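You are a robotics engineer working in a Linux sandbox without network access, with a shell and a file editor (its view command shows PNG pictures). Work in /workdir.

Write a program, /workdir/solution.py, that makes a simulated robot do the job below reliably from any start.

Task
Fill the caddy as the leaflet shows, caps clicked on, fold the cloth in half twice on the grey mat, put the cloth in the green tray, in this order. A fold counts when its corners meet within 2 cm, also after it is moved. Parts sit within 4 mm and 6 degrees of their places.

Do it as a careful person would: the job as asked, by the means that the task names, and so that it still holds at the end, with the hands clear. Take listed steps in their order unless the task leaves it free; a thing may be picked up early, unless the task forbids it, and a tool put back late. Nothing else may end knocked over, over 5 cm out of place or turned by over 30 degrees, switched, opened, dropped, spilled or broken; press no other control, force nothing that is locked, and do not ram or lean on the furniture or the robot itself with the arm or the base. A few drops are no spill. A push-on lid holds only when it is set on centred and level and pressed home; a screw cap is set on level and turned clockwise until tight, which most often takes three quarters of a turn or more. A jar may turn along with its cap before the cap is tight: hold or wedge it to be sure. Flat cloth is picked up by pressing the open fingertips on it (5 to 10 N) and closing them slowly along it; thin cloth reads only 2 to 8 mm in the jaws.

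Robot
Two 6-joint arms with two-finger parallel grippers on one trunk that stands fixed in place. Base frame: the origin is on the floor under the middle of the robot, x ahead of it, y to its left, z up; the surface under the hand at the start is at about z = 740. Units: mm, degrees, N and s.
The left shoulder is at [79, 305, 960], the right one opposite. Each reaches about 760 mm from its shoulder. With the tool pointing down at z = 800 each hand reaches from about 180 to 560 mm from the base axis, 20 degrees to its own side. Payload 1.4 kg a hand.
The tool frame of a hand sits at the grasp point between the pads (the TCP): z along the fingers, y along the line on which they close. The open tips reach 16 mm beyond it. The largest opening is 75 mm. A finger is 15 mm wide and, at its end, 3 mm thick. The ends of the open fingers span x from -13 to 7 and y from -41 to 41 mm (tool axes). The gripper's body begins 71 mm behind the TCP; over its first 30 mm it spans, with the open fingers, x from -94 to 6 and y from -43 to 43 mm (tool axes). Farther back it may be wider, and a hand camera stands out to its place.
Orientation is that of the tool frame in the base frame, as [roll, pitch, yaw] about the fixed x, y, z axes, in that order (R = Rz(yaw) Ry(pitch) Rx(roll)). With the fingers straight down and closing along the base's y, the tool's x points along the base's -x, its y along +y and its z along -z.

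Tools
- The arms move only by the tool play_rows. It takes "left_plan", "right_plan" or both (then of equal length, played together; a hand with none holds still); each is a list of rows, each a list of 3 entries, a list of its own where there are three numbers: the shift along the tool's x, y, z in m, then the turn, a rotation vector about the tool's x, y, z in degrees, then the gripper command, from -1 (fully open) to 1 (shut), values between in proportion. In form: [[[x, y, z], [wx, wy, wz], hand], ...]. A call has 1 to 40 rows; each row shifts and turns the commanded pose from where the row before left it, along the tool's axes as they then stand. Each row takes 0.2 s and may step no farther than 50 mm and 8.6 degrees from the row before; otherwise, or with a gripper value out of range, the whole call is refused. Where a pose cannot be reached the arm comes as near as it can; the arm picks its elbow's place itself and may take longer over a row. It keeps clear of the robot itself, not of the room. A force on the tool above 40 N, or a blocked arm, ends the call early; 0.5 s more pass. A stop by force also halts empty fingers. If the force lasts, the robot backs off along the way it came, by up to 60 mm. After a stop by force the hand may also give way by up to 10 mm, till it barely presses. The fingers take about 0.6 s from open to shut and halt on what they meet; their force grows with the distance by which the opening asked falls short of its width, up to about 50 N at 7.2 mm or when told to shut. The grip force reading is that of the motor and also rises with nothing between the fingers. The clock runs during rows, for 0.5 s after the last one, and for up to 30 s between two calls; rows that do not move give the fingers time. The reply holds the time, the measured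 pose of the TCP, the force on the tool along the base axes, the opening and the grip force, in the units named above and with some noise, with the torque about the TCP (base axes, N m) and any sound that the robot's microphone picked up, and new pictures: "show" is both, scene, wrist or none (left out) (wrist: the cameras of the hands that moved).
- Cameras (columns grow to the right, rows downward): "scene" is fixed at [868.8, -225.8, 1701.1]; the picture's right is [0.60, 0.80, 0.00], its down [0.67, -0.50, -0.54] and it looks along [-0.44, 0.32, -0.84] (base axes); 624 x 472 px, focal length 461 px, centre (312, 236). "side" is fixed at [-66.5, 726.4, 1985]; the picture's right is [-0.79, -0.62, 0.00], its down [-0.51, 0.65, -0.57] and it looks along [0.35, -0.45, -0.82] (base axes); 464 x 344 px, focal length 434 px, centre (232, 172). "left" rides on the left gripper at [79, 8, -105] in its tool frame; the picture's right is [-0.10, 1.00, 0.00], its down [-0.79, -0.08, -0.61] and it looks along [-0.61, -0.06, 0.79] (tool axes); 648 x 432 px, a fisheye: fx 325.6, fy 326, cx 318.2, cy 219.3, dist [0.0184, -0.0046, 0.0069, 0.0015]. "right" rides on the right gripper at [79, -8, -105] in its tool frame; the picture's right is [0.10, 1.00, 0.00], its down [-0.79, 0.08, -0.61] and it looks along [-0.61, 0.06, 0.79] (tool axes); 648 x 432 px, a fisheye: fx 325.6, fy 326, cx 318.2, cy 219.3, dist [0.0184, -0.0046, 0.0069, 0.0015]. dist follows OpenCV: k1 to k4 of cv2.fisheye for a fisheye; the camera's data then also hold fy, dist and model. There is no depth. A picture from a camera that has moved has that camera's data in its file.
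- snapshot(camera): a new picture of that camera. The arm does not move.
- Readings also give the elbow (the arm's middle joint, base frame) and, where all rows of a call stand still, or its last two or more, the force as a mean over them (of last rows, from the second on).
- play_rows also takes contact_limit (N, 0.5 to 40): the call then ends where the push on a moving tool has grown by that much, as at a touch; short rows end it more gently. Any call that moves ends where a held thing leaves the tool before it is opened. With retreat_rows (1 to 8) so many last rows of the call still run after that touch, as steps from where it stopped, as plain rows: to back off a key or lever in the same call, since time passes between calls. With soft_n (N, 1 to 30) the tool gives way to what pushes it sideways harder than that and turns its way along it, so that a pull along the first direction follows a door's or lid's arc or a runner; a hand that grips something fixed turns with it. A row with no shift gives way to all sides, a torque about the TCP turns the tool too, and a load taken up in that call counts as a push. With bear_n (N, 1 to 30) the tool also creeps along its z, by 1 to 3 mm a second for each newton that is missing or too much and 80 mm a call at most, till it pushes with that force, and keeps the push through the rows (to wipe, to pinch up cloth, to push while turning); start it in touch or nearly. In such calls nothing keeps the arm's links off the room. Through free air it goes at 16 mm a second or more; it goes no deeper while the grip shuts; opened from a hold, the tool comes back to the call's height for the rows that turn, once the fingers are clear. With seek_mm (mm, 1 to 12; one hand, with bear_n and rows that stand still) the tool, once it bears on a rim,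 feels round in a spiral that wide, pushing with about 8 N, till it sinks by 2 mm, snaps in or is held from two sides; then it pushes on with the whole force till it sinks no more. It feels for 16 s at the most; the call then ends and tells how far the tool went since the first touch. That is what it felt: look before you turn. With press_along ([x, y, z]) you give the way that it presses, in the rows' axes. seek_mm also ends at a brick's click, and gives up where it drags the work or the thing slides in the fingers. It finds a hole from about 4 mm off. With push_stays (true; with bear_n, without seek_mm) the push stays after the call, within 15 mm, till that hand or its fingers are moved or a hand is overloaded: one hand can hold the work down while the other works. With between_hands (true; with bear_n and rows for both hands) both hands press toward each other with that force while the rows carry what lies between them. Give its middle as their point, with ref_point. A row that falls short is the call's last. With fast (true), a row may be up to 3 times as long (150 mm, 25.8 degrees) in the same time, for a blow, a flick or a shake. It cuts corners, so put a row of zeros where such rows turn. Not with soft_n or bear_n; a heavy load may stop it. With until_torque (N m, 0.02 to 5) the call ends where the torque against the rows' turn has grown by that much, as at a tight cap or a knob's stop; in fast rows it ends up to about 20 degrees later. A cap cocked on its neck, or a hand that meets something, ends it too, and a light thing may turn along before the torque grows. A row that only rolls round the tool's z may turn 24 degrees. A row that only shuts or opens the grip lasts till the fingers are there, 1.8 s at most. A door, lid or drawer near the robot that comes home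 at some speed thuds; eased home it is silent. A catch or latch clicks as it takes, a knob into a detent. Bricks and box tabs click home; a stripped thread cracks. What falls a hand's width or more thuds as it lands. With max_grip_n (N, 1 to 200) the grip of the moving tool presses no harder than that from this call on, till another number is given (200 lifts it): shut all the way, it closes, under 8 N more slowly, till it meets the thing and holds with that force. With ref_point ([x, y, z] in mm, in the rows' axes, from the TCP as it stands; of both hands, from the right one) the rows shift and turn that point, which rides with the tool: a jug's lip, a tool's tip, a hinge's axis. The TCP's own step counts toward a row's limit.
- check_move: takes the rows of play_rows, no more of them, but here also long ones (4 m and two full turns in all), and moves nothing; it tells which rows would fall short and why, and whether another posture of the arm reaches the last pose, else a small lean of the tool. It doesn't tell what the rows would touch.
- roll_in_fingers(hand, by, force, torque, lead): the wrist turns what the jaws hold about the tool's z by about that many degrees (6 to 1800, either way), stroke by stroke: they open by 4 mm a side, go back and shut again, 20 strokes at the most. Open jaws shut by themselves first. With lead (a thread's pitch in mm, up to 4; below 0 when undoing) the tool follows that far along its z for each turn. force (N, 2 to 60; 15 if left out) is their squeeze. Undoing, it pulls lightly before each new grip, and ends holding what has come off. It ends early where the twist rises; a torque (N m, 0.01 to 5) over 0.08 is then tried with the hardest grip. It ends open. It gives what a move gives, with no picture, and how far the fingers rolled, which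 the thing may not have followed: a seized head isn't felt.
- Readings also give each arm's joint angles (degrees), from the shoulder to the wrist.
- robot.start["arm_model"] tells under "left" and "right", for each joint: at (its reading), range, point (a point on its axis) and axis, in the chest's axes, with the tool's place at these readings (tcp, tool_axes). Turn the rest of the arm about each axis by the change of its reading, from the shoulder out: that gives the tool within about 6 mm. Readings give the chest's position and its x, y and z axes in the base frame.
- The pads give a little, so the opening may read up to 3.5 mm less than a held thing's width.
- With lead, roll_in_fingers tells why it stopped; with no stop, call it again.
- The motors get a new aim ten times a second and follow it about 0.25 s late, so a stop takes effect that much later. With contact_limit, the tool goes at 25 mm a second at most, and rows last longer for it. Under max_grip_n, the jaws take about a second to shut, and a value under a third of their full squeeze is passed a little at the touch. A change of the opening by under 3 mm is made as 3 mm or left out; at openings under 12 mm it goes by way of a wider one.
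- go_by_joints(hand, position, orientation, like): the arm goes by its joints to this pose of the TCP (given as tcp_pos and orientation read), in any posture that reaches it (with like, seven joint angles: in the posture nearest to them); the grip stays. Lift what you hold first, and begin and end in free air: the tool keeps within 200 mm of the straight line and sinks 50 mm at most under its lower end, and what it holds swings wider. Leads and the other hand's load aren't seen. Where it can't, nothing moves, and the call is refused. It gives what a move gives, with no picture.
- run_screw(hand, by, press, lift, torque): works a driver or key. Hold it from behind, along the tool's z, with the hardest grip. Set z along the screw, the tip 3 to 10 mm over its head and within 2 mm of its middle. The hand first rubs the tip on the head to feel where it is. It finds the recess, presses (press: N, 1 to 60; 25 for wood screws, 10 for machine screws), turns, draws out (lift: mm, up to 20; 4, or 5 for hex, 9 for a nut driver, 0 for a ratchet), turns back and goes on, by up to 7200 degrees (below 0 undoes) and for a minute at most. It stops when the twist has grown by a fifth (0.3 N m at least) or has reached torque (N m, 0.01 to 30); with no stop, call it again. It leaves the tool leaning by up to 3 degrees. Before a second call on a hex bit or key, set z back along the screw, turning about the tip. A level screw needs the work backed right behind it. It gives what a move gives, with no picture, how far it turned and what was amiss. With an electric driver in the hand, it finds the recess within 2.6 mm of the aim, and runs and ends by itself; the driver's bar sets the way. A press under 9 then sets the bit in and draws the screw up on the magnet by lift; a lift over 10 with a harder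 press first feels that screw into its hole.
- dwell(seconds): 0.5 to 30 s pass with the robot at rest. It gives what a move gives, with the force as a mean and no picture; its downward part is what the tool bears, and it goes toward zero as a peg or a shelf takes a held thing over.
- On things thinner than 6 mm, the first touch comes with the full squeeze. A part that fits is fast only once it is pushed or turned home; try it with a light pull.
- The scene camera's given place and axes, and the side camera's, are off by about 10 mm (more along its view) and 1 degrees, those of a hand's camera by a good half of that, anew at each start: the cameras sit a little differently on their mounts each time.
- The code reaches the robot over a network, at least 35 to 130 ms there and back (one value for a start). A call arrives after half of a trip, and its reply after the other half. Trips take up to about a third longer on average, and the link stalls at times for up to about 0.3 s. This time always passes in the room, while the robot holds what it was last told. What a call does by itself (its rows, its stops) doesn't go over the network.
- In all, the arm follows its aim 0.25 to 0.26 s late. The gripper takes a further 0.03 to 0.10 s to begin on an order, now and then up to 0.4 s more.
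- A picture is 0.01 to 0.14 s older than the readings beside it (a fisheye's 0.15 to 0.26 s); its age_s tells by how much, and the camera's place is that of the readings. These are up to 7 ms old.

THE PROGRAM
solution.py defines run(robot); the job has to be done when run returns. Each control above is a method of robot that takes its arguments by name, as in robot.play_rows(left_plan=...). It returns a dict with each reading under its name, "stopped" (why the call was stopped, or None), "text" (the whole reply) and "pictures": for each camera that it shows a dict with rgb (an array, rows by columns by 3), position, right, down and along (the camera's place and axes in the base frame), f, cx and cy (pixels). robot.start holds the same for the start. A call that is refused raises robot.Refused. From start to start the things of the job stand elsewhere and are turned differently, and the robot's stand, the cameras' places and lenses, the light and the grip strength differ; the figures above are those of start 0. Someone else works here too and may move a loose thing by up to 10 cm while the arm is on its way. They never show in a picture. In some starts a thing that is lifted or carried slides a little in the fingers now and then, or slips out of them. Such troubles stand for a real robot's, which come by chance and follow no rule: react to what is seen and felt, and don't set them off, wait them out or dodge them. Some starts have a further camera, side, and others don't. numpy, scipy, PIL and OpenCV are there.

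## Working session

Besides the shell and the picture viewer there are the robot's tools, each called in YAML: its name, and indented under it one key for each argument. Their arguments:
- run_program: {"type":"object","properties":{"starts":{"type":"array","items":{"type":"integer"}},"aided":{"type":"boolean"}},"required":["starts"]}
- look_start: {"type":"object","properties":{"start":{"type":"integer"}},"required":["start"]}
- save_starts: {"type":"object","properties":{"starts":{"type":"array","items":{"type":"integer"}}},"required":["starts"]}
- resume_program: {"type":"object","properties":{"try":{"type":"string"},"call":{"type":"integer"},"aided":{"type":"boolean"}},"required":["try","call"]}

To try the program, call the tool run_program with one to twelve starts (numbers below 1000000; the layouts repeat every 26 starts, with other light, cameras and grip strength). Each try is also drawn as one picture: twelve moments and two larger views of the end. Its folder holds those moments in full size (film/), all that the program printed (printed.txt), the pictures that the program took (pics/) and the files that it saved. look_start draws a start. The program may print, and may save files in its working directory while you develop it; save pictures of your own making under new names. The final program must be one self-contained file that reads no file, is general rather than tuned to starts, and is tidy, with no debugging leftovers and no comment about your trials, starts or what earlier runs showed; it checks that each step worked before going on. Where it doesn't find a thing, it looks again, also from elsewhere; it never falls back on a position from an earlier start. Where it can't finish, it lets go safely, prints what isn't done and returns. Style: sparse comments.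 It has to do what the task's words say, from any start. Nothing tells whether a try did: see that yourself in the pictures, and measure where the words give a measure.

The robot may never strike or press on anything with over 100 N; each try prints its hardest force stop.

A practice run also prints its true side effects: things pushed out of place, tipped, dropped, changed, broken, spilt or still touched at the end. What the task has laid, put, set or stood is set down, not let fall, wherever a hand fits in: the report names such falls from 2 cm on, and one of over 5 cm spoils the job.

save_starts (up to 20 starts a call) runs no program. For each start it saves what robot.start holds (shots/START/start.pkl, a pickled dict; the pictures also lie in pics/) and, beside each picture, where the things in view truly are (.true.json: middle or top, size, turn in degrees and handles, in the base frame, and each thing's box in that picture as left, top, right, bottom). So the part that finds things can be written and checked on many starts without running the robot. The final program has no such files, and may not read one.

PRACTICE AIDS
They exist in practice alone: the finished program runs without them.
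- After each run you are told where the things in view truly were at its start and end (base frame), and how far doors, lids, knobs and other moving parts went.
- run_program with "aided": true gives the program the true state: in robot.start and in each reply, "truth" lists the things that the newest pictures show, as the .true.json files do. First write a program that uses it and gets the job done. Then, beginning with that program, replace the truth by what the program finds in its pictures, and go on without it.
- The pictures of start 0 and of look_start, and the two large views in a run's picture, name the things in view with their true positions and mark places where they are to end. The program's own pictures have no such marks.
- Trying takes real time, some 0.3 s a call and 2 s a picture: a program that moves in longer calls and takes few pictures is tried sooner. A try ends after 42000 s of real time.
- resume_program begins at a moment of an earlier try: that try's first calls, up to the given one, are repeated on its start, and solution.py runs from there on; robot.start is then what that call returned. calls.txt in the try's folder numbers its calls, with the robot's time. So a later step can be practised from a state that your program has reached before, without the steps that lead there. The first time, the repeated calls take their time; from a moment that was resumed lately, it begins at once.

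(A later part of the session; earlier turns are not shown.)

run_program:
  starts: [0,5,12]
  aided: true

```text
start 0: the program ran to its end; ended at 169 s after 61 calls; force stops 0; side effects: none; picture: runs/004_start0/film.png
truly, at the start (base frame, mm): marker caddy middle [598.0, 318.0, 764.0], turned 62.0 degrees; black marker middle [373.0, 447.0, 755.0], turned -90.0 degrees; blue marker middle [373.0, 535.0, 755.0], turned -90.0 degrees; red marker middle [373.0, 405.0, 755.0], turned -90.0 degrees; green marker middle [373.0, 491.0, 755.0], turned -90.0 degrees; board eraser middle [590.0, 507.0, 755.0], turned 161.0 degrees; board spray bottle middle [312.0, 299.0, 798.0], turned 27.0 degrees; black marker cap middle [473.0, 379.0, 750.0], turned 96.0 degrees; blue marker cap middle [448.0, 322.0, 750.0], turned 25.0 degrees; red marker cap middle [458.0, 271.0, 750.0], turned -10.0 degrees; green marker cap middle [359.0, 366.0, 750.0], turned -173.0 degrees; cloth middle [445.0, 37.0, 744.0], its own corners [[273.0, 169.0, 741.0], [312.0, -134.0, 743.0], [617.0, -90.0, 743.0], [580.0, 196.0, 743.0]], 99% lying open; grey mat top [484.0, 45.0, 742.0], turned -90.0 degrees; tray top [589.0, -276.0, 744.0], turned -92.0 degrees
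truly, at the end (base frame, mm): marker caddy middle [598.0, 318.0, 764.0], turned 62.0 degrees; black marker middle [373.0, 447.0, 755.0], turned -90.0 degrees; blue marker middle [373.0, 535.0, 755.0], turned -90.0 degrees; red marker middle [373.0, 405.0, 755.0], turned -90.0 degrees; green marker middle [373.0, 491.0, 755.0], turned -90.0 degrees; board eraser middle [590.0, 507.0, 755.0], turned 161.0 degrees; board spray bottle middle [312.0, 299.0, 798.0], turned 27.0 degrees; black marker cap middle [473.0, 379.0, 750.0], turned 96.0 degrees; blue marker cap middle [448.0, 322.0, 750.0], turned 25.0 degrees; red marker cap middle [458.0, 271.0, 750.0], turned -10.0 degrees; green marker cap middle [359.0, 366.0, 750.0], turned -173.0 degrees; cloth middle [445.0, 37.0, 744.0], its own corners [[273.0, 169.0, 741.0], [312.0, -134.0, 743.0], [617.0, -90.0, 743.0], [580.0, 196.0, 743.0]], 99% lying open; grey mat top [484.0, 45.0, 742.0], turned -90.0 degrees; tray top [589.0, -276.0, 744.0], turned -92.0 degrees; blue charging module middle [559.0, -440.0, 762.0], turned -87.0 degrees; green tray middle [589.0, -276.0, 755.0], turned -92.0 degrees
lse
[  7.   2. 125.  -2.  21.   9.] err [-0.7 -2.   3.4] [-0.15 -0.66 -0.13  0.68 -0.25 -0.13] [0.1, 0.2, 0.4] None False
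[ 12.  -2. 112.  64. -32.  48.] err [-2.  -1.7 -3.5] [-0.25 -0.2   1.01 -0.73  0.04 -0.64] [0.2, -0.2, -1.2] None False
[ 25.  -8. 131.  13. -45.  27.] err [-0.1 -0.1 -0.3] [-0.08  0.26 -0.45  0.77  0.07  0.43] [0.4, 0.3, 0.1] None False
[-30. -31. 120.  55.  22. -55.] err [ 0.2  0.8 -0.8] [ 0.43  0.45 -0.32  0.41 -0.39  0.13] [1.2, 0.7, -0.8] None False
[  2.  11. 100.  39. -21.  33.] err [-2.6 -0.4 -1.1] [-0.04 -0.48  0.81 -0.28  0.05 -0.24] [-1.6, -0.1, -1.0] None False
[22.  5. 98. 51. -9. -8.] err [-0.7 -0.6 -1.3] [-0.03 -0.01  0.25 -0.03 -0.03  0.02] [-0.3, -0.5, -0.4] None False
[  2. -19. 133.  42. -17.   3.] err [ 1.5 -0.2  2.5] [-0.15  0.28 -0.78  0.51  0.32 -0.72] [1.5, 0.8, 1.9] None False
[ -0.  -2. 124.   5.  13. -23.] err [-2.4 -0.1 -2.7] [ 0.1  -0.13  0.45  0.13 -0.27 -0.04] [-1.4, 0.3, -1.2] None False
[ 45.   4. 114.  59. -41.  77.] err [-1.1 -1.5 -0.2] [-0.25 -0.37  0.36 -0.08  0.35 -0.28] [0.4, -0.6, 0.1] None False
[ 26.  46.  57.  82.  -6. -17.] err [-1.1  0.1  2.1] [ 0.15 -0.9   0.99 -0.56 -0.2   0.15] [-3.3, -0.8, -0.9] None False
[-41. -17. 126.  50.  18.  -4.] err [-0.3 -1.3 -0.2] [-0.11  0.48 -0.39  0.3  -0.11 -0.62] [1.0, -0.5, 0.6] None False
[  1. -42. 139.  28.  12. -26.] err [-1.5 -1.2  0.4] [-0.58 -0.17 -0.21  0.68  0.58 -0.23] [0.3, -0.5, 1.9] None False
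[  3. -26. 138.  38. -32.  19.] err [-0.3 -0.1  0.4] [-0.09 -0.43  0.22 -0.17  0.15 -0.21] [0.1, -0.5, -1.0] None False
[ -8.  15.  81.  81.   5. -46.] err [-0.   0.7  1.3] [ 0.2  -0.16 -0.09  0.05 -0.19  0.29] [-1.7, -0.8, -0.9] None False
[ 5. 37. 61. 61. 10. 15.] err [-1.3 -2.   0.7] [-0.22 -0.33  0.36  0.06  0.03 -0.22] [-2.5, -0.2, 0.1] None False
[ -6.  -9. 112.  64.   6. -25.] err [-0.3  1.3 -1.8] [ 0.21 -0.06  0.46 -0.37  0.08  0.21] [1.7, 0.8, 0.4] None False
[ 20.  -1. 114.  40. -17.   1.] err [-0.9  1.4  0.9] [ 0.27 -0.08 -0.16  0.34  0.06 -0.08] [-0.9, -0.8, 0.3] None False
[16. 31. 63. 52. -1.  7.] err [-1.   1.2  1.1] [ 0.28 -0.18  0.05  0.07 -0.32 -0.16] [-2.7, -0.6, -1.1] None False
[ 35.   3. 110.  64. -33.  62.] err [-2.2  0.4 -0.9] [ 0.21 -0.35  0.53 -0.16  0.22  0.08] [0.4, -0.1, -0.1] None False
[-46.  17. 103.  64.  19.  34.] err [ 0.  -0.9  0.9] [ 0.11  0.14 -0.53  0.46 -0.48  0.13] [-1.2, 1.4, -0.3] None False
[-15.  12.  93.  52. -11.  -4.] err [-1.1 -0.1 -1.5] [-0.21  0.12  0.07  0.19  0.39 -0.15] [-0.7, -0.5, -0.4] None False

start 5: the program ran to its end; ended at 169 s after 61 calls; force stops 0; side effects: none; picture: runs/004_start5/film.png
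truly, at the start (base frame, mm): marker caddy middle [531.0, 163.0, 764.0], turned -99.0 degrees; black marker middle [323.0, 297.0, 755.0], turned -90.0 degrees; blue marker middle [323.0, 385.0, 755.0], turned -90.0 degrees; red marker middle [323.0, 255.0, 755.0], turned -90.0 degrees; green marker middle [323.0, 341.0, 755.0], turned -90.0 degrees; board eraser middle [517.0, 336.0, 755.0], turned -20.0 degrees; board spray bottle middle [419.0, 202.0, 798.0], turned -156.0 degrees; black marker cap middle [343.0, 101.0, 751.0], turned 99.0 degrees; blue marker cap middle [231.0, 158.0, 750.0], turned -84.0 degrees; red marker cap middle [426.0, 338.0, 750.0], turned -93.0 degrees; green marker cap middle [353.0, 176.0, 750.0], turned -27.0 degrees; cloth middle [416.0, -91.0, 744.0], its own corners [[245.0, 42.0, 743.0], [282.0, -262.0, 743.0], [587.0, -219.0, 743.0], [552.0, 67.0, 746.0]], 99% lying open; grey mat top [434.0, -105.0, 742.0], turned -90.0 degrees; tray top [625.0, -400.0, 744.0], turned -85.0 degrees
truly, at the end (base frame, mm): marker caddy middle [531.0, 163.0, 764.0], turned -99.0 degrees; black marker middle [323.0, 297.0, 755.0], turned -90.0 degrees; blue marker middle [323.0, 385.0, 755.0], turned -90.0 degrees; red marker middle [323.0, 255.0, 755.0], turned -90.0 degrees; green marker middle [323.0, 341.0, 755.0], turned -90.0 degrees; board eraser middle [517.0, 336.0, 755.0], turned -20.0 degrees; board spray bottle middle [419.0, 202.0, 798.0], turned -156.0 degrees; black marker cap middle [343.0, 101.0, 751.0], turned 99.0 degrees; blue marker cap middle [231.0, 158.0, 750.0], turned -84.0 degrees; red marker cap middle [426.0, 338.0, 750.0], turned -93.0 degrees; green marker cap middle [353.0, 176.0, 750.0], turned -27.0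 degrees; cloth middle [416.0, -91.0, 744.0], its own corners [[245.0, 42.0, 743.0], [282.0, -262.0, 743.0], [587.0, -219.0, 743.0], [552.0, 67.0, 746.0]], 99% lying open; grey mat top [434.0, -105.0, 742.0], turned -90.0 degrees; tray top [625.0, -400.0, 744.0], turned -85.0 degrees; leaflet middle [754.0, 142.0, 873.0], turned -86.0 degrees; green tray middle [625.0, -400.0, 755.0], turned -85.0 degrees
53. 155.  26. -12.  -1.] err [  1.7 -13.8  10.7] [-4.98  5.96 -6.11  4.    2.94 -3.1 ] [0.3, -0.7, 0.9] None True
[-28. -25. 133.  38.  -9. -20.] err [ 0.4  4.  -3.5] [ 1.1  -0.66  1.31 -0.94 -0.68  1.06] [-0.6, 0.7, -0.7] None False
[-48. -18. 124.  46.  16. -14.] err [ 0.8  1.3 -3.8] [ 0.53 -0.66  1.48 -1.55 -0.41  0.3 ] [-0.3, 1.3, 0.1] None False
[-53.  -6. 111.  54.  11.  27.] err [ 0.   1.3 -2.6] [ 0.11 -0.45  1.07 -0.93  0.1  -0.03] [-0.8, 0.5, -0.3] None False
[-22.  -3. 127.  13.  43. -14.] err [-0.8 -0.1 -3.2] [ 0.05 -0.14  0.93 -1.08 -0.35  0.2 ] [-0.8, 0.8, 0.0] None False
[-24. -15. 125.  46. -22.   9.] err [ 0.7  1.5 -2.6] [ 0.47 -0.17  0.78 -0.77 -0.27  0.38] [0.5, -1.0, 0.7] None False
[-10. -29. 148.   3. -17.   1.] err [-0.8 -1.4 -2.6] [-0.23 -0.    0.83 -1.09 -0.06 -0.18] [1.8, -1.3, 0.8] None False
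[-23.  13.  80.  78. -17. -46.] err [ 0.2  1.4 -1.8] [ 0.23 -0.43  0.96 -0.82 -0.1   0.64] [-1.0, 1.9, -0.7] None False
[-67.  -7. 102.  70.  39. -93.] err [ 0.2 -0.1 -3. ] [ 0.14 -0.46  1.16 -1.3  -0.22  0.6 ] [0.4, -0.9, 0.4] None False
[-24.   5. 108.  32.  -7.  10.] err [1.8 0.2 1.6] [ 0.23 -0.19  0.12 -0.54 -0.29  0.2 ] [-0.1, 0.3, 0.9] None False
[ -6. -11. 113.  51.   3. -33.] err [-0.3 -0.2 -2.2] [ 0.14 -0.2   0.72 -0.68 -0.38  0.28] [0.1, -1.4, -0.4] None False
[-41. -19. 135.  37.   2. -37.] err [ 1.9  0.5 -1.1] [ 0.44  0.18  0.21 -0.59 -0.27  0.62] [1.2, -0.5, -0.1] None False
[-30.  -3. 123.  16.  36. -45.] err [ 0.3  0.6 -0.8] [ 0.37 -0.27  0.55 -0.79 -0.76  0.49] [-1.5, 1.9, -2.2] None False
[ 19. -32. 142.  47. -35.  45.] err [ 0.9  2.  -2.1] [ 0.74  0.33  0.42 -0.6  -0.48  0.85] [0.9, 0.6, 0.9] None False
[  8.  22.  95.  66.  -8. -35.] err [-0.8  0.9 -0.5] [ 0.3  -0.51  0.8  -0.71 -0.31  0.38] [-0.9, 1.1, -0.5] None False
[-68.   8. 104.  59.  25. -33.] err [-0.9 -1.2 -2.4] [-0.15  0.    0.53 -0.75 -0.12 -0.2 ] [0.5, -1.6, -0.4] None False
[-55. -28. 128.  54.  51. -76.] err [ 0.1 -1.1 -0.6] [ 0.08 -0.03  0.1  -0.39 -0.39  0.31] [0.3, -0.8, 0.9] None False
[-45. -27. 141.  23.  -3. -22.] err [-0.  -0.  -0.7] [-0.08 -0.38  0.6  -0.71  0.15 -0.09] [-0.3, -0.3, 0.7] None False
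[-15.  28.  73.  62.  17.  -5.] err [-0.6  0.   1.2] [ 0.14 -0.61  0.61 -0.46 -0.38 -0.15] [-2.4, 0.0, -1.4] None False
[-42.  -4. 107.  70.  13. -61.] err [ 3.   2.2 -1.2] [ 0.69 -0.03  0.33 -0.65  0.03  0.96] [1.1, -1.5, 0.8] None False
[-12. -16. 128.  37.  -1. -27.] err [ 0.5  1.3 -0.6] [ 0.44 -0.04  0.23 -0.33 -0.39  0.43] [1.4, -0.1, 0.1] None False

start 12: the program ran to its end; ended at 169 s after 61 calls; force stops 0; side effects: none; picture: runs/004_start12/film.png
truly, at the start (base frame, mm): marker caddy middle [571.0, 362.0, 763.0], turned -6.0 degrees; black marker middle [423.0, 497.0, 755.0], turned -90.0 degrees; blue marker middle [423.0, 585.0, 755.0], turned -90.0 degrees; red marker middle [423.0, 455.0, 755.0], turned -90.0 degrees; green marker middle [423.0, 541.0, 755.0], turned -90.0 degrees; board eraser middle [563.0, 501.0, 755.0], turned -7.0 degrees; board spray bottle middle [325.0, 233.0, 798.0], turned 72.0 degrees; black marker cap middle [327.0, 352.0, 750.0], turned 163.0 degrees; blue marker cap middle [429.0, 307.0, 750.0], turned -158.0 degrees; red marker cap middle [325.0, 452.0, 750.0], turned -124.0 degrees; green marker cap middle [723.0, 469.0, 750.0], turned -174.0 degrees; cloth middle [534.0, 95.0, 744.0], its own corners [[363.0, 227.0, 743.0], [400.0, -76.0, 743.0], [705.0, -32.0, 743.0], [670.0, 253.0, 743.0]], 99% lying open; grey mat top [534.0, 95.0, 742.0], turned -90.0 degrees; tray top [695.0, -223.0, 744.0], turned -107.0 degrees
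truly, at the end (base frame, mm): marker caddy middle [571.0, 362.0, 763.0], turned -6.0 degrees; black marker middle [423.0, 497.0, 755.0], turned -90.0 degrees; blue marker middle [423.0, 585.0, 755.0], turned -90.0 degrees; red marker middle [423.0, 455.0, 755.0], turned -90.0 degrees; green marker middle [423.0, 541.0, 755.0], turned -90.0 degrees; board eraser middle [563.0, 501.0, 755.0], turned -7.0 degrees; board spray bottle middle [325.0, 233.0, 798.0], turned 72.0 degrees; black marker cap middle [327.0, 352.0, 750.0], turned 163.0 degrees; blue marker cap middle [429.0, 307.0, 750.0], turned -158.0 degrees; red marker cap middle [325.0, 452.0, 750.0], turned -124.0 degrees; green marker cap middle [723.0, 469.0, 750.0], turned -174.0 degrees; cloth middle [534.0, 95.0, 744.0], its own corners [[363.0, 227.0, 743.0], [400.0, -76.0, 743.0], [705.0, -32.0, 743.0], [670.0, 253.0, 743.0]], 99% lying open; grey mat top [534.0, 95.0, 742.0], turned -90.0 degrees; tray top [695.0, -223.0, 744.0], turned -107.0 degrees; blue charging module middle [609.0, -390.0, 762.0], turned -87.0 degrees; green socket module middle [609.0, -465.0, 762.0], turned -87.0 degrees
7, 0.2] None False
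[ 29.   7. 116.  17. -48.  31.] err [ 0.7  1.  -1. ] [-0.    0.43 -0.51  0.55  0.13  0.53] [0.4, -0.3, 0.4] None False
[-10. -25. 118.  47.   9. -39.] err [ 0.9  0.7 -1. ] [ 0.29  0.23  0.05 -0.17 -0.24  0.16] [-0.3, 0.5, -0.9] None False
[  9.  23.  83.  46. -25.  39.] err [-0.7 -1.3  1.4] [-0.21 -0.05 -0.33  0.51  0.26 -0.34] [-3.1, -1.0, -0.7] None False
[ 26.  20.  79.  55. -11.  -5.] err [ 0.3 -1.  -2.7] [-0.08  0.08  0.49 -0.41 -0.22  0.26] [1.6, 1.2, 0.6] None False
[ 13.  -5. 122.  43. -21.  13.] err [ 0.3  1.9 -0.3] [ 0.35  0.27 -0.21  0.15 -0.04  0.27] [-1.7, 0.0, 0.6] None False
[  8.  10. 112.   4.   7. -19.] err [-1.3  0.5 -0.1] [ 0.16 -0.14  0.    0.38 -0.23  0.07] [-2.6, 0.5, 0.0] None False
[ 45.  19.  96.  62. -41.  78.] err [-0.6 -0.6 -1. ] [-0.14 -0.01  0.16 -0.07  0.3  -0.23] [-0.8, -1.0, -1.5] None False
[-24. -14. 125.  44.  11.  12.] err [ 0.5 -1.  -0. ] [ 0.09  0.27 -0.28  0.1  -0.42  0.04] [1.7, 0.0, 0.3] None False
[ 15. -28. 134.  18.   1. -18.] err [-0.6 -0.9 -0.8] [-0.23 -0.17  0.24 -0.04  0.14  0.28] [1.2, -0.1, 1.1] None False
[ 14. -10. 127.  41. -37.  31.] err [-1.8 -0.6  0.7] [ 0.02 -0.49  0.26  0.19 -0.09 -0.09] [-0.6, -0.8, -0.4] None False
[  5.   1. 102.  62.   4. -15.] err [-1.1  0.7 -0.5] [ 0.28 -0.38  0.53 -0.33 -0.32  0.4 ] [-1.4, -0.1, -0.1] None False
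[ 24.  13.  98.  43. -20.   6.] err [-2.5  0.1 -1. ] [ 0.03 -0.53  0.83 -0.34  0.29  0.24] [-0.8, -1.6, -0.7] None False
[ 37.  18.  91.  68. -33.  64.] err [-0.8 -1.3 -0.5] [-0.18 -0.6   0.86 -0.7   0.23 -0.38] [-1.2, -1.3, -0.2] None False
[-34.  17. 103.  60.  20.  47.] err [-0.2 -0.4  1.3] [ 0.11 -0.35 -0.04  0.09 -0.46  0.27] [0.4, 0.6, 0.4] None False
[ -6.  21.  80.  57. -15.   4.] err [-0.6 -0.6  0.8] [-0.14 -0.09 -0.08  0.19  0.08  0.2 ] [-1.0, -0.4, 0.4] None False
[29. 24. 81. 55. -9. -7.] err [0.2 0.6 2.4] [ 0.15 -0.1  -0.34  0.23 -0.34  0.39] [-0.2, 0.0, 0.0] None False
[20. 22. 94.  5. -1. 16.] err [ 0.3 -0.1 -1.9] [-0.    0.28 -0.2   0.23  0.01 -0.24] [2.2, 0.9, 0.7] None False
[ -2. -12. 122.  26. -41.  18.] err [0.1 1.4 0.3] [ 0.23 -0.15  0.07  0.02 -0.01  0.25] [2.1, 0.6, 0.7] None False
[ 8.  9. 95. 62. 14. -4.] err [-0.9 -0.7 -0.5] [-0.04 -0.21  0.34 -0.12 -0.23  0.37] [-1.2, -0.1, -0.1] None False
[ -2.   8. 111.  46.  25. -12.] err [-0.9 -0.4 -0.3] [-0.05 -0.11  0.18  0.03 -0.09  0.08] [2.2, 0.5, 0.1] None False
[-5. 28. 66. 81. -9. 71.] err [-2.6  1.1  0.3] [ 0.01 -0.73  1.04 -0.41  0.29 -0.46] [-2.0, -0.1, -0.4] None False
```

```bash
cd /workdir
python3 -c "
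import pickle
L=pickle.load(open('runs/004_start5/log.pkl','rb'))
for r in L:
    if 'reach' in r['text']: print([l for l in r['text'].split('\n') if 'reach' in l], r['cmd'])
from mont import *
mont([r['pictures']['left']['rgb'][...,::-1].copy() for r in L[2:22]],5,'tmp/a.png',.6)
"
```

```text
["left hand out of reach, approached as far as the arm can: row 6 (row 6: the arm would meet the robot's body; short by 17.0 mm and 4.0 degrees)"] [ -4.81251623 -53.30398782 154.95260184  25.81176537 -11.51580229
  -1.09907211]
```

View /workdir/tmp/a.png

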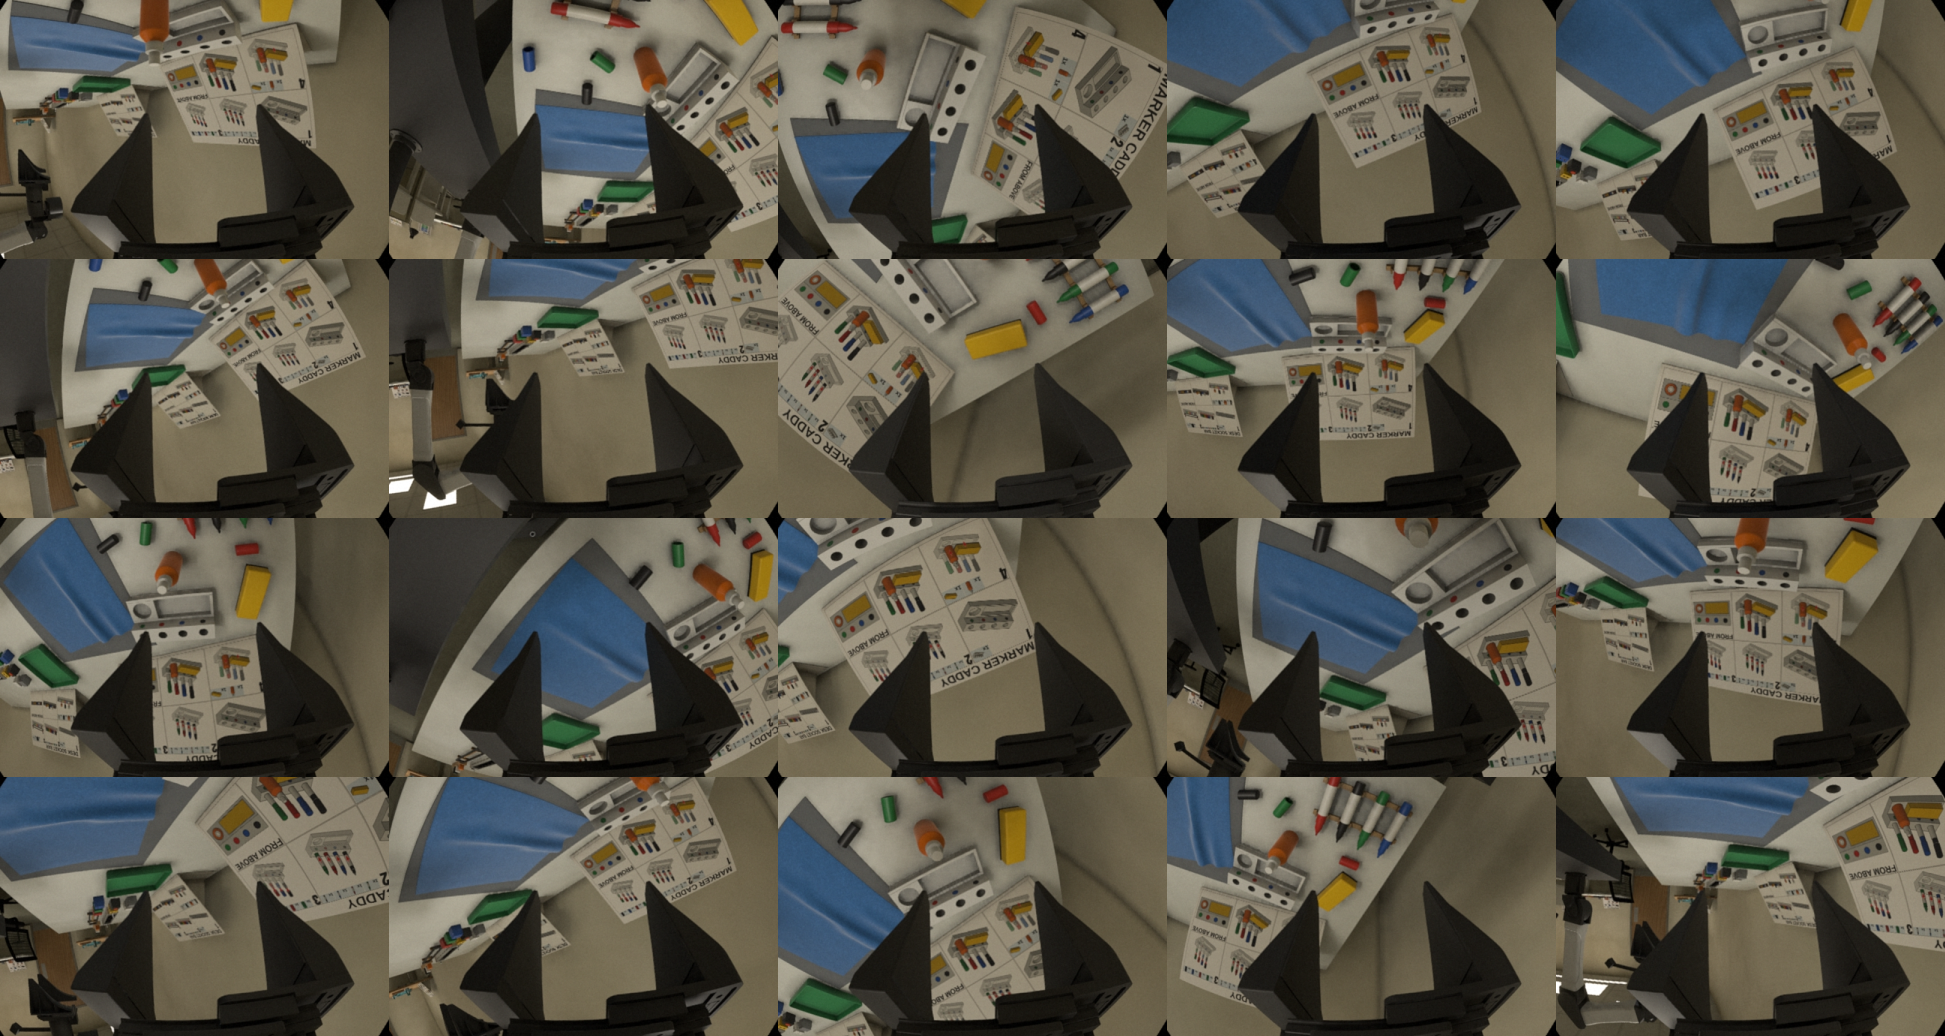

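```bash
cd /workdir; cat > sfm.py <<'E'
import sys, pickle, time
sys.path.insert(0,'/workdir/src')
from a_kin import *
import scipy.sparse as sp
np.set_printoptions(precision=2,suppress=True,linewidth=170)
K0=np.array([325.6,326.,318.2,219.3]);DIST=np.array([0.0184,-0.0046,0.0069,0.0015])
MOUNT={'left':(np.array([79.08,8.7,-105.28]),np.array([[-.097,.995,0],[-.787,-.077,-.612],[-.609,-.059,.791]]).T),
       'right':(np.array([79.08,-6.6,-105.28]),np.array([[.0975,.995,0],[-.787,.077,-.612],[-.609,.0595,.791]]).T)}
for k in MOUNT:
    u,_,v=np.linalg.svd(MOUNT[k][1]);MOUNT[k]=(MOUNT[k][0],u@v)
def pix(X,K=K0,k=DIST):
    r=np.hypot(X[...,0],X[...,1]);th=np.arctan2(r,X[...,2]);t2=th*th
    s=th*(1+t2*(k[0]+t2*(k[1]+t2*(k[2]+t2*k[3]))))/np.maximum(r,1e-9)
    return np.stack([K[2]+K[0]*X[...,0]*s,K[3]+K[1]*X[...,1]*s],-1)
def ray(uv,K=K0,k=DIST):
    x=(uv[...,0]-K[2])/K[0];y=(uv[...,1]-K[3])/K[1];td=np.maximum(np.hypot(x,y),1e-9);th=td.copy()
    for _ in range(8):
        t2=th*th;th=td/(1+t2*(k[0]+t2*(k[1]+t2*(k[2]+t2*k[3]))))
    return np.stack([x/td*np.sin(th),y/td*np.sin(th),np.cos(th)],-1)
def tracks(L,side='left'):
    ims=[r['pictures'][side]['rgb'] for r in L]
    G=np.array([cv2.cvtColor(i,cv2.COLOR_RGB2GRAY) for i in ims])
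    free=np.percentile(G,90,axis=0)>70
    free=cv2.erode(free.astype(np.uint8),np.ones((9,9)))
    sift=cv2.SIFT_create(1500,contrastThreshold=0.015,enable_precise_upscale=True)
    F=[]
    for g in G:
        k,d=sift.detectAndCompute(g,free)
        d=np.sqrt(d/d.sum(1,keepdims=True))
        F.append((np.array([x.pt for x in k]),d,np.array([x.size for x in k])))
    cams=[]
    for r in L:
        p,R=pose_of(r,side);cams.append((p+R@MOUNT[side][0],R@MOUNT[side][1]))
    off=np.cumsum([0]+[len(f[0]) for f in F]);E=[]
    for i in range(len(F)):
        for j in range(i):
            if cams[i][1][:,2]@cams[j][1][:,2]<0.6: continue
            S=F[i][1]@F[j][1].T
            b=S.argmax(1);s1=S[np.arange(len(b)),b];mut=S.argmax(0)[b]==np.arange(len(b));S[np.arange(len(b)),b]=0
            ok=mut&(np.sqrt(np.maximum(2-2*s1,0))<0.72*np.sqrt(2-2*S.max(1)))
            a=np.nonzero(ok)[0];b=b[ok]
            ra=ray(F[i][0][a]);rb=ray(F[j][0][b])
            wa=ra@cams[i][1].T;wb=rb@cams[j][1].T;t=unit(cams[i][0]-cams[j][0])
            ok=np.abs(np.sum(unit(np.cross(t,wa))*wb,1))<0.12
            if ok.sum()<15: continue
            a,b,ra,rb=a[ok],b[ok],ra[ok],rb[ok]
            _,m=cv2.findEssentialMat(ra[:,:2]/ra[:,2:],rb[:,:2]/rb[:,2:],np.eye(3),cv2.RANSAC,0.99,0.003)
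            if m is None or m.sum()<12: continue
            m=m.ravel()>0
            E.append(np.c_[a[m]+off[i],b[m]+off[j]])
    E=np.concatenate(E)
    n,lab=sp.csgraph.connected_components(sp.coo_matrix((np.ones(len(E)),E.T),shape=(off[-1],)*2),directed=False)
    img=np.repeat(np.arange(len(F)),np.diff(off));uv=np.concatenate([f[0] for f in F]);sz=np.concatenate([f[2] for f in F])
    keep=np.bincount(lab)[lab]>=4
    img,uv,lab,sz=img[keep],uv[keep],np.unique(lab[keep],return_inverse=True)[1],sz[keep]
    return img,uv,lab,sz,cams
def triang(c,R,img,uv,lab,w=None):
    d=np.einsum('nij,nj->ni',R[img],ray(uv));A=np.eye(3)-d[:,:,None]*d[:,None,:]
    if w is not None: A=A*w[:,None,None]
    n=lab.max()+1;M=np.zeros((n,3,3));b=np.zeros((n,3));np.add.at(M,lab,A);np.add.at(b,lab,np.einsum('nij,nj->ni',A,c[img]))
    return np.linalg.solve(M+1e-6*np.eye(3),b[...,None])[...,0]
def ba(model,x0,sig,img,uv,lab,sz,X=None,iters=12,scales=(8,4,2,1,.7),verbose=True,x=None):
    """model(x)->(c,R,K). x0 prior mean, sig prior sigma"""
    x=x0.copy() if x is None else x.copy();c,R,K=model(x);N=len(c)
    if X is None: X=triang(c,R,img,uv,lab)
    n=len(X)
    for it in range(iters):
        c,R,K=model(x)
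        D=np.zeros((N*6+4,len(x)))
        for k in range(len(x)):
            y=x.copy();y[k]+=1e-4;c2,R2,K2=model(y)
            W=R2@R.transpose(0,2,1);D[:-4,k]=np.c_[c2-c,W[:,2,1],W[:,0,2],W[:,1,0]].ravel()/1e-4;D[-4:,k]=(K2-K)/1e-4
        d=X[lab]-c[img];Xc=np.einsum('nji,nj->ni',R[img],d);u=pix(Xc,K);r=u-uv
        Jc=np.stack([(pix(Xc+1e-3*e,K)-u)/1e-3 for e in np.eye(3)],-1)
        JX=Jc@R[img].transpose(0,2,1)
        Jp=np.concatenate([-JX,np.cross(JX,d[:,None,:])],-1)
        JK=np.zeros((len(u),2,4));JK[:,0,0]=(u[:,0]-K[2])/K[0];JK[:,1,1]=(u[:,1]-K[3])/K[1];JK[:,0,2]=1;JK[:,1,3]=1
        s0=0.25+0.04*sz
        s=scales[min(it,len(scales)-1)]*s0/0.35;e=norm(r)
        w=np.sqrt(1/(1+(e/s)**2)**2)/s0
        rows=np.arange(2*len(u)).reshape(-1,2,1)
        A=sp.csr_matrix(((np.concatenate([Jp,JK],-1)*w[:,None,None]).ravel(),(np.repeat(rows,10,2).ravel(),np.repeat(np.c_[img[:,None]*6+np.arange(6),np.tile(N*6+np.arange(4),(len(u),1))][:,None,:],2,1).ravel())),shape=(2*len(u),N*6+4))
        B=sp.csr_matrix(((JX*w[:,None,None]).ravel(),(np.repeat(rows,3,2).ravel(),np.repeat((lab[:,None]*3+np.arange(3))[:,None,:],2,1).ravel())),shape=(2*len(u),n*3))
        rw=(r*w[:,None]).ravel()
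        V=np.zeros((n,3,3));np.add.at(V,lab,np.einsum('nki,nkj->nij',JX,JX)*(w*w)[:,None,None]);Vi=np.linalg.inv(V+1e-4*np.eye(3))
        Vi=sp.bsr_matrix((Vi,np.arange(n),np.arange(n+1)))
        Wm=A.T@B;gb=B.T@rw
        S=(A.T@A-Wm@Vi@Wm.T).toarray();g=A.T@rw-Wm@(Vi@gb)
        H=D.T@S@D+np.diag(1/sig**2);dx=-np.linalg.solve(H,D.T@g+(x-x0)/sig**2)
        x+=dx;X=X-(Vi@(gb+Wm.T@(D@dx))).reshape(-1,3)
        if verbose and it in(0,iters-1): print(it,'median',np.median(e).round(3),'inl',(e<1).mean().round(3))
    return x,X,np.linalg.inv(H),e
if __name__=='__main__':
    for s in (0,5,12):
        L=pickle.load(open(f'runs/004_start{s}/log.pkl','rb'));L=[r for r in L if 'left' in r['pictures']]
        t=time.time();img,uv,lab,sz,cams=tracks(L);print(len(img),lab.max(),np.bincount(img),time.time()-t)
        pickle.dump((img,uv,lab,sz,[{k:v for k,v in r.items() if k!='pictures'} for r in L]),open(f'tmp/tr{s}.pkl','wb'))
E
python3 sfm.py
cat > fit1.py <<'E'
from sfm import *
for s in (0,5,12):
    img,uv,lab,sz,L=pickle.load(open(f'tmp/tr{s}.pkl','rb'));N=len(L)
    Q=np.array([inverse('left',*pose_of(r,'left')) for r in L]);Q=(Q+np.array([joints_of(r,'left') for r in L]))/2
    def model(x):
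        q=Q+x[:6]+x[16:].reshape(N,6)
        p,R=forward('left',q)
        return p+R@(MOUNT['left'][0]+x[6:9]),R@turn(x[9:12])@MOUNT['left'][1],K0+x[12:16]
    sig=np.r_[[.01,2,2,2,2,2],[6]*3,[1]*3,[3]*4,np.full(N*6,.5)]
    t=time.time();x,X,C,e=ba(model,0*sig,sig,img,uv,lab,sz,scales=(30,15,8,4,2,1,.7))
    sd=np.sqrt(np.diag(C));print(x[:16],sd[:16],time.time()-t,sep='\n')
    eps=x[16:].reshape(N,6);cnt=np.bincount(img[e<1],minlength=N);print('eps sd',eps[cnt>60].std(0),np.median(sd[16:].reshape(N,6),0))
    pickle.dump((x,X,e,Q,cnt),open(f'tmp/fit{s}.pkl','wb'))
E
python3 fit1.py
```

```text
25831 1856 [284 473 291 318 542 431 569 596 507 259 352 514 260 569 385 601 234 248 324 265 466 549 499 318 426 446 665 460 530 441 262 375 618 325 404 373 518 433 499 347 417 513
 657 541 611 430 349 514 419 267 413 475 483 211 327 285 569 422 413 115 424] 13.19319748878479
33796 2197 [430 555 283 471 739 599 685 723 485 731 306 565 397 708 276 771 447 746 430 364 418 401 408 636 744 577 460 533 621 711 569 666 547 310 374 580 805 428 500 444 790 610
 660 505 593 592 822 513 683 691 560 524 641 444 305 566 609 559 503 446 737] 12.466038942337036
32674 1872 [202 578 356 675 540 684 749 656 319 496 653 691 501 752 314 353 401 296 563 708 634 395 666 545 860 573 672 496 331 485 743 395 539 439 648 533 599 483 541 652 796 658
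 748 482 507 587 468 586 561 635 438 693 471 168 488 485 630 666 323 264 304] 12.017817735671997
0 median 6.752 inl 0.02
11 median 0.41 inl 0.695
[ 0.    0.44  0.82  0.67 -1.91  1.57 -3.28  2.78  4.17  0.56 -0.06  0.21 -0.02 -0.48  0.71  1.03]
[0.01 0.14 0.24 0.27 0.13 0.86 0.55 1.82 0.57 0.1  0.11 0.85 0.1  0.11 0.19 0.2 ]
2.0819473266601562
eps sd [0.13 0.11 0.15 0.17 0.13 0.1 ] [0.09 0.12 0.15 0.16 0.1  0.11]
0 median 3.382 inl 0.087
11 median 0.402 inl 0.701
[ 0.    0.75  0.27 -0.28  0.71 -0.08 -7.66 -8.06  6.54 -0.04  0.11  0.43 -0.02 -0.4   0.5   0.69]
[0.01 0.13 0.23 0.25 0.14 0.86 0.52 1.76 0.54 0.09 0.1  0.86 0.08 0.09 0.15 0.17]
2.6351876258850098
eps sd [0.14 0.13 0.14 0.15 0.15 0.1 ] [0.09 0.11 0.14 0.14 0.1  0.11]
0 median 3.489 inl 0.087
11 median 0.473 inl 0.654
[ 0.    0.43  0.45 -1.44 -1.11  0.67  0.06  1.68  3.81  0.07 -0.37  0.07 -0.06 -0.51  0.37  0.92]
[0.01 0.15 0.22 0.26 0.14 0.86 0.6  1.87 0.59 0.1  0.11 0.85 0.09 0.1  0.18 0.18]
2.6013448238372803
eps sd [0.12 0.09 0.18 0.18 0.14 0.11] [0.09 0.11 0.15 0.16 0.1  0.11]
```

```bash
cd /workdir; cat > fit2.py <<'E'
from sfm import *
def torques(side,q):
    O,F,p,R=chain(side,q)
    ax=[F[0][...,2],F[1][...,1],F[2][...,1],F[3][...,1],F[4][...,2],F[5][...,0]]
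    com=[O[0],(O[1]+O[2])/2,(O[2]+O[3])/2+20*F[2][...,2],(O[3]+O[4])/2,O[4]+20*F[4][...,0],O[4]+F[5]@np.array([80.,0,-10])]
    m=[0,1.47,.98,.47,.4,.8]
    T=np.zeros(np.shape(q))
    for j in range(6):
        for k in range(j,6):
            T[...,j]+=np.sum(np.cross(com[k]-O[j],[0,0,-9.81*m[k]])*ax[j],-1)/1000
    return T
if __name__=='__main__':
  for s in (0,5,12):
    img,uv,lab,sz,L=pickle.load(open(f'tmp/tr{s}.pkl','rb'));N=len(L)
    x,X,e,Q,cnt=pickle.load(open(f'tmp/fit{s}.pkl','rb'))
    T=torques('left',Q);dirn=np.sign(np.diff(Q,axis=0,prepend=Q[:1]))
    if s==0: print(T.mean(0),T.std(0))
    for name,feats in (('none',[]),('flex',[T-T.mean(0)]),('dir',[dirn]),('sgn',[np.tanh(T/.05)]),('scale',[(Q-Q.mean(0))/50]),('flex+dir',[T-T.mean(0),dirn]),('flex+dir+sgn',[T-T.mean(0),dirn,np.tanh(T/.05)])):
        nf=6*len(feats)
        def model(x):
            q=Q+x[:6]+x[16+nf:].reshape(N,6)
            for k,f in enumerate(feats): q=q+f*x[16+6*k:22+6*k]
            p,R=forward('left',q)
            return p+R@(MOUNT['left'][0]+x[6:9]),R@turn(x[9:12])@MOUNT['left'][1],K0+x[12:16]
        sig=np.r_[[.01,2,2,2,2,2],[6]*3,[1]*3,[3]*4,np.ones(nf),np.full(N*6,.1)]
        xi=np.r_[x[:16],np.zeros(nf),x[16:]]
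        y,X2,C,e=ba(model,0*sig,sig,img,uv,lab,sz,X=X,x=xi,scales=(1,.7),iters=4,verbose=False)
        eps=y[16+nf:].reshape(N,6)
        print(s,name,'eps',np.round(eps.std(0)*100),'med',np.median(e).round(3),'off',y[:6],'f',y[16:16+nf])
E
python3 fit2.py
```

```text
[0.   6.02 5.89 0.58 0.08 0.  ] [0.   2.79 0.4  0.42 0.23 0.02]
0 none eps [10.  7.  7.  8. 10.  6.] med 0.409 off [ 0.    0.46  0.66  0.84 -1.87  1.56] f []
0 flex eps [10.  5.  4.  5.  6.  5.] med 0.409 off [ 0.    0.71  0.61  0.93 -1.83  1.54] f [ 0.    0.04  0.08  0.28  0.65 -0.27]
0 dir eps [6. 6. 6. 7. 9. 6.] med 0.409 off [ 0.    0.53  0.6   0.88 -1.87  1.58] f [-0.11  0.01 -0.03 -0.07 -0.08 -0.03]
0 sgn eps [11.  8.  6.  6.  6.  5.] med 0.408 off [ 0.    0.48  0.54  0.72 -1.88  1.57] f [ 0.    0.12  0.13  0.18  0.14 -0.05]
0 scale eps [10.  5.  5.  6.  6.  5.] med 0.409 off [ 0.    0.65  0.57  1.04 -1.88  1.56] f [-0.14  0.16 -0.1  -0.31 -0.36 -0.01]
0 flex+dir eps [6. 5. 4. 5. 6. 5.] med 0.408 off [ 0.    0.74  0.56  0.95 -1.85  1.55] f [ 0.    0.04  0.07  0.25  0.66 -0.69 -0.11 -0.03 -0.02 -0.02 -0.02 -0.01]
0 flex+dir+sgn eps [6. 4. 4. 5. 4. 5.] med 0.408 off [ 0.    0.6   0.46  0.86 -1.86  1.56] f [ 0.    0.04  0.07  0.18  0.27  0.01 -0.11 -0.03 -0.02 -0.02 -0.03 -0.02  0.    0.15  0.11  0.09  0.11 -0.08]
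5 none eps [12. 10.  6.  6. 11.  6.] med 0.401 off [ 0.    0.78  0.22 -0.26  0.76 -0.06] f []
5 flex eps [11.  8.  5.  5.  5.  4.] med 0.401 off [ 0.    1.03  0.18 -0.17  0.76 -0.07] f [0.   0.05 0.07 0.18 0.74 0.39]
5 dir eps [ 7. 10.  6.  6. 10.  6.] med 0.402 off [ 0.    0.81  0.23 -0.25  0.76 -0.06] f [-0.1   0.03 -0.04 -0.05 -0.07 -0.01]
5 sgn eps [11.  9.  6.  6.  6.  5.] med 0.401 off [ 0.    0.67  0.31 -0.47  0.78 -0.07] f [0.   0.3  0.08 0.11 0.16 0.01]
5 scale eps [11.  8.  5.  6.  6.  4.] med 0.401 off [ 0.    1.01  0.13 -0.11  0.75 -0.07] f [-0.1   0.24 -0.02 -0.19 -0.38 -0.04]
5 flex+dir eps [7. 8. 5. 5. 5. 4.] med 0.401 off [ 0.    1.05  0.19 -0.19  0.76 -0.07] f [ 0.    0.05  0.1   0.14  0.76  0.29 -0.1  -0.02 -0.03 -0.03 -0.01 -0.  ]
5 flex+dir+sgn eps [7. 6. 5. 5. 4. 4.] med 0.401 off [ 0.    0.88  0.23 -0.35  0.78 -0.08] f [ 0.    0.04  0.1   0.1   0.42  0.02 -0.1  -0.02 -0.02 -0.03 -0.   -0.    0.    0.2   0.06  0.06  0.1   0.02]
12 none eps [10.  6.  6.  6. 11.  6.] med 0.472 off [ 0.    0.55  0.48 -1.54 -1.    0.68] f []
12 flex eps [10.  4.  4.  5.  6.  5.] med 0.473 off [ 0.    0.76  0.39 -1.41 -0.97  0.67] f [ 0.    0.04  0.06  0.21  0.63 -0.36]
12 dir eps [ 5.  5.  6.  6. 10.  6.] med 0.472 off [ 0.    0.61  0.38 -1.45 -1.01  0.69] f [-0.1   0.02 -0.03 -0.07 -0.08 -0.03]
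12 sgn eps [10.  7.  6.  6.  6.  5.] med 0.472 off [ 0.    0.53  0.39 -1.58 -1.01  0.67] f [ 0.    0.13  0.1   0.11  0.14 -0.06]
12 scale eps [9. 3. 4. 5. 6. 5.] med 0.472 off [ 0.    0.72  0.37 -1.32 -1.01  0.67] f [-0.12  0.18 -0.08 -0.22 -0.35  0.  ]
12 flex+dir eps [5. 4. 4. 4. 5. 4.] med 0.472 off [ 0.    0.78  0.33 -1.38 -0.99  0.68] f [ 0.    0.03  0.07  0.15  0.63 -0.63 -0.1  -0.   -0.02 -0.04 -0.02 -0.02]
12 flex+dir+sgn eps [5. 4. 4. 4. 4. 4.] med 0.472 off [ 0.    0.62  0.26 -1.41 -0.99  0.68] f [ 0.    0.03  0.06  0.13  0.34  0.   -0.1   0.   -0.02 -0.05 -0.02 -0.02  0.    0.16  0.07  0.05  0.08 -0.06]
```

```bash
cd /workdir
cat > exp2.py <<'E'

import pickle
def run(robot):
    st = robot.start
    cmd = {h: pose_of(st, h) for h in ('left', 'right')}
    log = [st]
    def movej(h, q1, g=-1, still=3, **kw):
        p, R = cmd[h]
        q0 = inverse(h, p, R)
        for n in range(1, 60):
            P, RR = forward(h, q0 + (q1 - q0) * np.linspace(0, 1, n + 1)[:, None])
            if norm(np.diff(P, axis=0)).max() < 40 and norm(turn_of(RR[:-1].transpose(0, 2, 1) @ RR[1:])).max() < 8: break
        rows = [[list(RR[i].T @ (P[i + 1] - P[i]) / 1000), list(turn_of(RR[i].T @ RR[i + 1])), g] for i in range(n)]
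        rows += [[[0, 0, 0], [0, 0, 0], g]] * still
        r = robot.play_rows(**{h + '_plan': rows}, **kw)
        cmd[h] = P[-1], RR[-1]
        if r['stopped'] or 'reach' in r['text']:
            cmd[h] = pose_of(r, h); print(len(log), r['stopped'], 'short')
        log.append(r)
        return r
    def go(h, p, R, **kw):
        q = inverse(h, np.array(p, float), R)
        if slack(q) < 1: print('skip', p, q); return
        return movej(h, q, **kw)
    def look(target, az, pitch, dist, g=-1, up=12):
        R = aim(az, pitch)
        d = R @ rot(1, up) @ np.array([-.61, -.06, .79])
        p = target - dist * d - R @ np.array([79, 8.7, -105])
        print(len(log), np.round(p), end=' ')
        if p[2] < 830: print('low'); return
        go('left', [p[0] - 10, p[1], max(p[2], 900)], R) 
        go('left', p, R, show='wrist', g=g)
        if p[2] < 900: go('left', [p[0] - 10, p[1], 900], R)
    go('right', [280, -300, 1000.], aim(0, 10))
    T = {t['name']: t for t in st['truth']}
    c = np.array(T['marker caddy']['centre'])
    for p, az, pit in (([300, 300, 1000], 0, 0), ([350, 200, 950], -30, 30), ([400, 400, 950], -30, 50), ([300, 150, 950], 40, 20), ([380, 250, 930], -80, 0), ([380, 250, 930], 70, 0), ([420, 250, 960], 0, 60)):
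        go('left', p, aim(az, pit), show='wrist')
    for az, pit, dist, up in ((0, 0, 260, 12), (0, -15, 230, 25), (0, 20, 250, 15), (-60, 0, 240, 20), (-100, -10, 230, 20), (60, 0, 240, 20), (-20, -10, 200, 25), (30, 10, 220, 20), (-120, 0, 260, 20)):
        look(c, az, pit, dist, up=up)
    m = np.array(T['green marker']['centre']) - [0, 20, 0]
    for az, pit, dist, up in ((0, -10, 220, 20), (-70, 0, 220, 15), (-70, 25, 220, 12), (70, 0, 220, 15)):
        look(m, az, pit, dist, up=up)
    go('left', [330, 100, 950], aim(0, 0))
    go('right', [330, -130, 950], aim(90, 50), show='wrist')
    go('left', [330, 100, 950], aim(0, 0), show='wrist', g=1, still=5)
    log.append(robot.snapshot(camera='right'))
    go('left', [330, 100, 950], aim(-90, 0), show='wrist', g=.4, still=5)
    log.append(robot.snapshot(camera='right'))
    go('left', [330, 100, 950], aim(-90, 0), show='wrist', g=-1, still=5)
    log.append(robot.snapshot(camera='right'))
    go('left', [400, 100, 950], aim(0, 70), show='wrist', g=0, still=5)
    log.append(robot.snapshot(camera='right'))
    pickle.dump(log, open('log.pkl', 'wb'))
E
cat src/a_kin.py exp2.py > solution.py
```

```text
(no output)
```

run_program:
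  starts: [16]
  aided: true

```text
start 16: the program ran to its end; ended at 116 s after 50 calls; force stops 0; side effects: none; picture: runs/005_start16/film.png
truly, at the start (base frame, mm): marker caddy middle [461.0, 209.0, 763.0], turned -90.0 degrees; black marker middle [323.0, 297.0, 755.0], turned -90.0 degrees; blue marker middle [323.0, 385.0, 755.0], turned -90.0 degrees; red marker middle [323.0, 255.0, 755.0], turned -90.0 degrees; green marker middle [323.0, 341.0, 755.0], turned -90.0 degrees; board eraser middle [592.0, 278.0, 755.0], turned 123.0 degrees; board spray bottle middle [276.0, 198.0, 798.0], turned 2.0 degrees; black marker cap middle [455.0, 365.0, 750.0], turned 0.0 degrees; blue marker cap middle [239.0, 141.0, 750.0], turned 23.0 degrees; red marker cap middle [629.0, 163.0, 750.0], turned -41.0 degrees; green marker cap middle [311.0, 132.0, 750.0], turned -89.0 degrees; cloth middle [464.0, -108.0, 744.0], its own corners [[281.0, 8.0, 743.0], [346.0, -291.0, 743.0], [646.0, -219.0, 741.0], [585.0, 63.0, 743.0]], 99% lying open; grey mat top [434.0, -105.0, 742.0], turned -90.0 degrees; tray top [643.0, -401.0, 744.0], turned -77.0 degrees
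truly, at the end (base frame, mm): marker caddy middle [461.0, 209.0, 763.0], turned -90.0 degrees; black marker middle [323.0, 297.0, 755.0], turned -90.0 degrees; blue marker middle [323.0, 385.0, 755.0], turned -90.0 degrees; red marker middle [323.0, 255.0, 755.0], turned -90.0 degrees; green marker middle [323.0, 341.0, 755.0], turned -90.0 degrees; board eraser middle [592.0, 278.0, 755.0], turned 123.0 degrees; board spray bottle middle [276.0, 198.0, 798.0], turned 2.0 degrees; black marker cap middle [455.0, 365.0, 750.0], turned 0.0 degrees; blue marker cap middle [239.0, 141.0, 750.0], turned 23.0 degrees; red marker cap middle [629.0, 163.0, 750.0], turned -41.0 degrees; green marker cap middle [311.0, 132.0, 750.0], turned -89.0 degrees; cloth middle [464.0, -108.0, 744.0], its own corners [[281.0, 8.0, 743.0], [346.0, -291.0, 743.0], [646.0, -219.0, 741.0], [585.0, 63.0, 743.0]], 99% lying open; grey mat top [434.0, -105.0, 742.0], turned -90.0 degrees; tray top [643.0, -401.0, 744.0], turned -77.0 degrees; leaflet middle [795.0, 186.0, 873.0], turned -93.0 degrees
9 [428. 216. 892.] 12 [519. 214. 871.] skip [np.float64(509.45061385152326), np.float64(214.10000000000002), 900] [-9.12171875         nan         nan         nan -2.35157423 -8.81587007]
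skip [519.45061385 214.1        870.50446063] [-8.95708398         nan         nan         nan -2.30945799 -8.6565817 ]
skip [np.float64(509.45061385152326), np.float64(214.10000000000002), 900] [-9.12171875         nan         nan         nan -2.35157423 -8.81587007]
12 [402. 215. 875.] 15 [469. 206. 886.] 18 [461. 180. 873.] 21 [459. 217. 886.] 24 [509. 195. 845.] skip [np.float64(499.35318353483865), np.float64(194.91266711047862), 900] [-14.35288876          nan          nan          nan   0.97907135
   5.56186098]
skip [509.35318353 194.91266711 845.27932813] [-14.08653168          nan          nan          nan   1.0250956
   5.82425177]
skip [np.float64(499.35318353483865), np.float64(194.91266711047862), 900] [-14.35288876          nan          nan          nan   0.97907135
   5.56186098]
24 [454. 210. 868.] 27 [467. 205. 905.] 29 [353. 326. 855.] 32 [325. 328. 853.] 35 [309. 373. 832.] 38 [317. 317. 853.]
```

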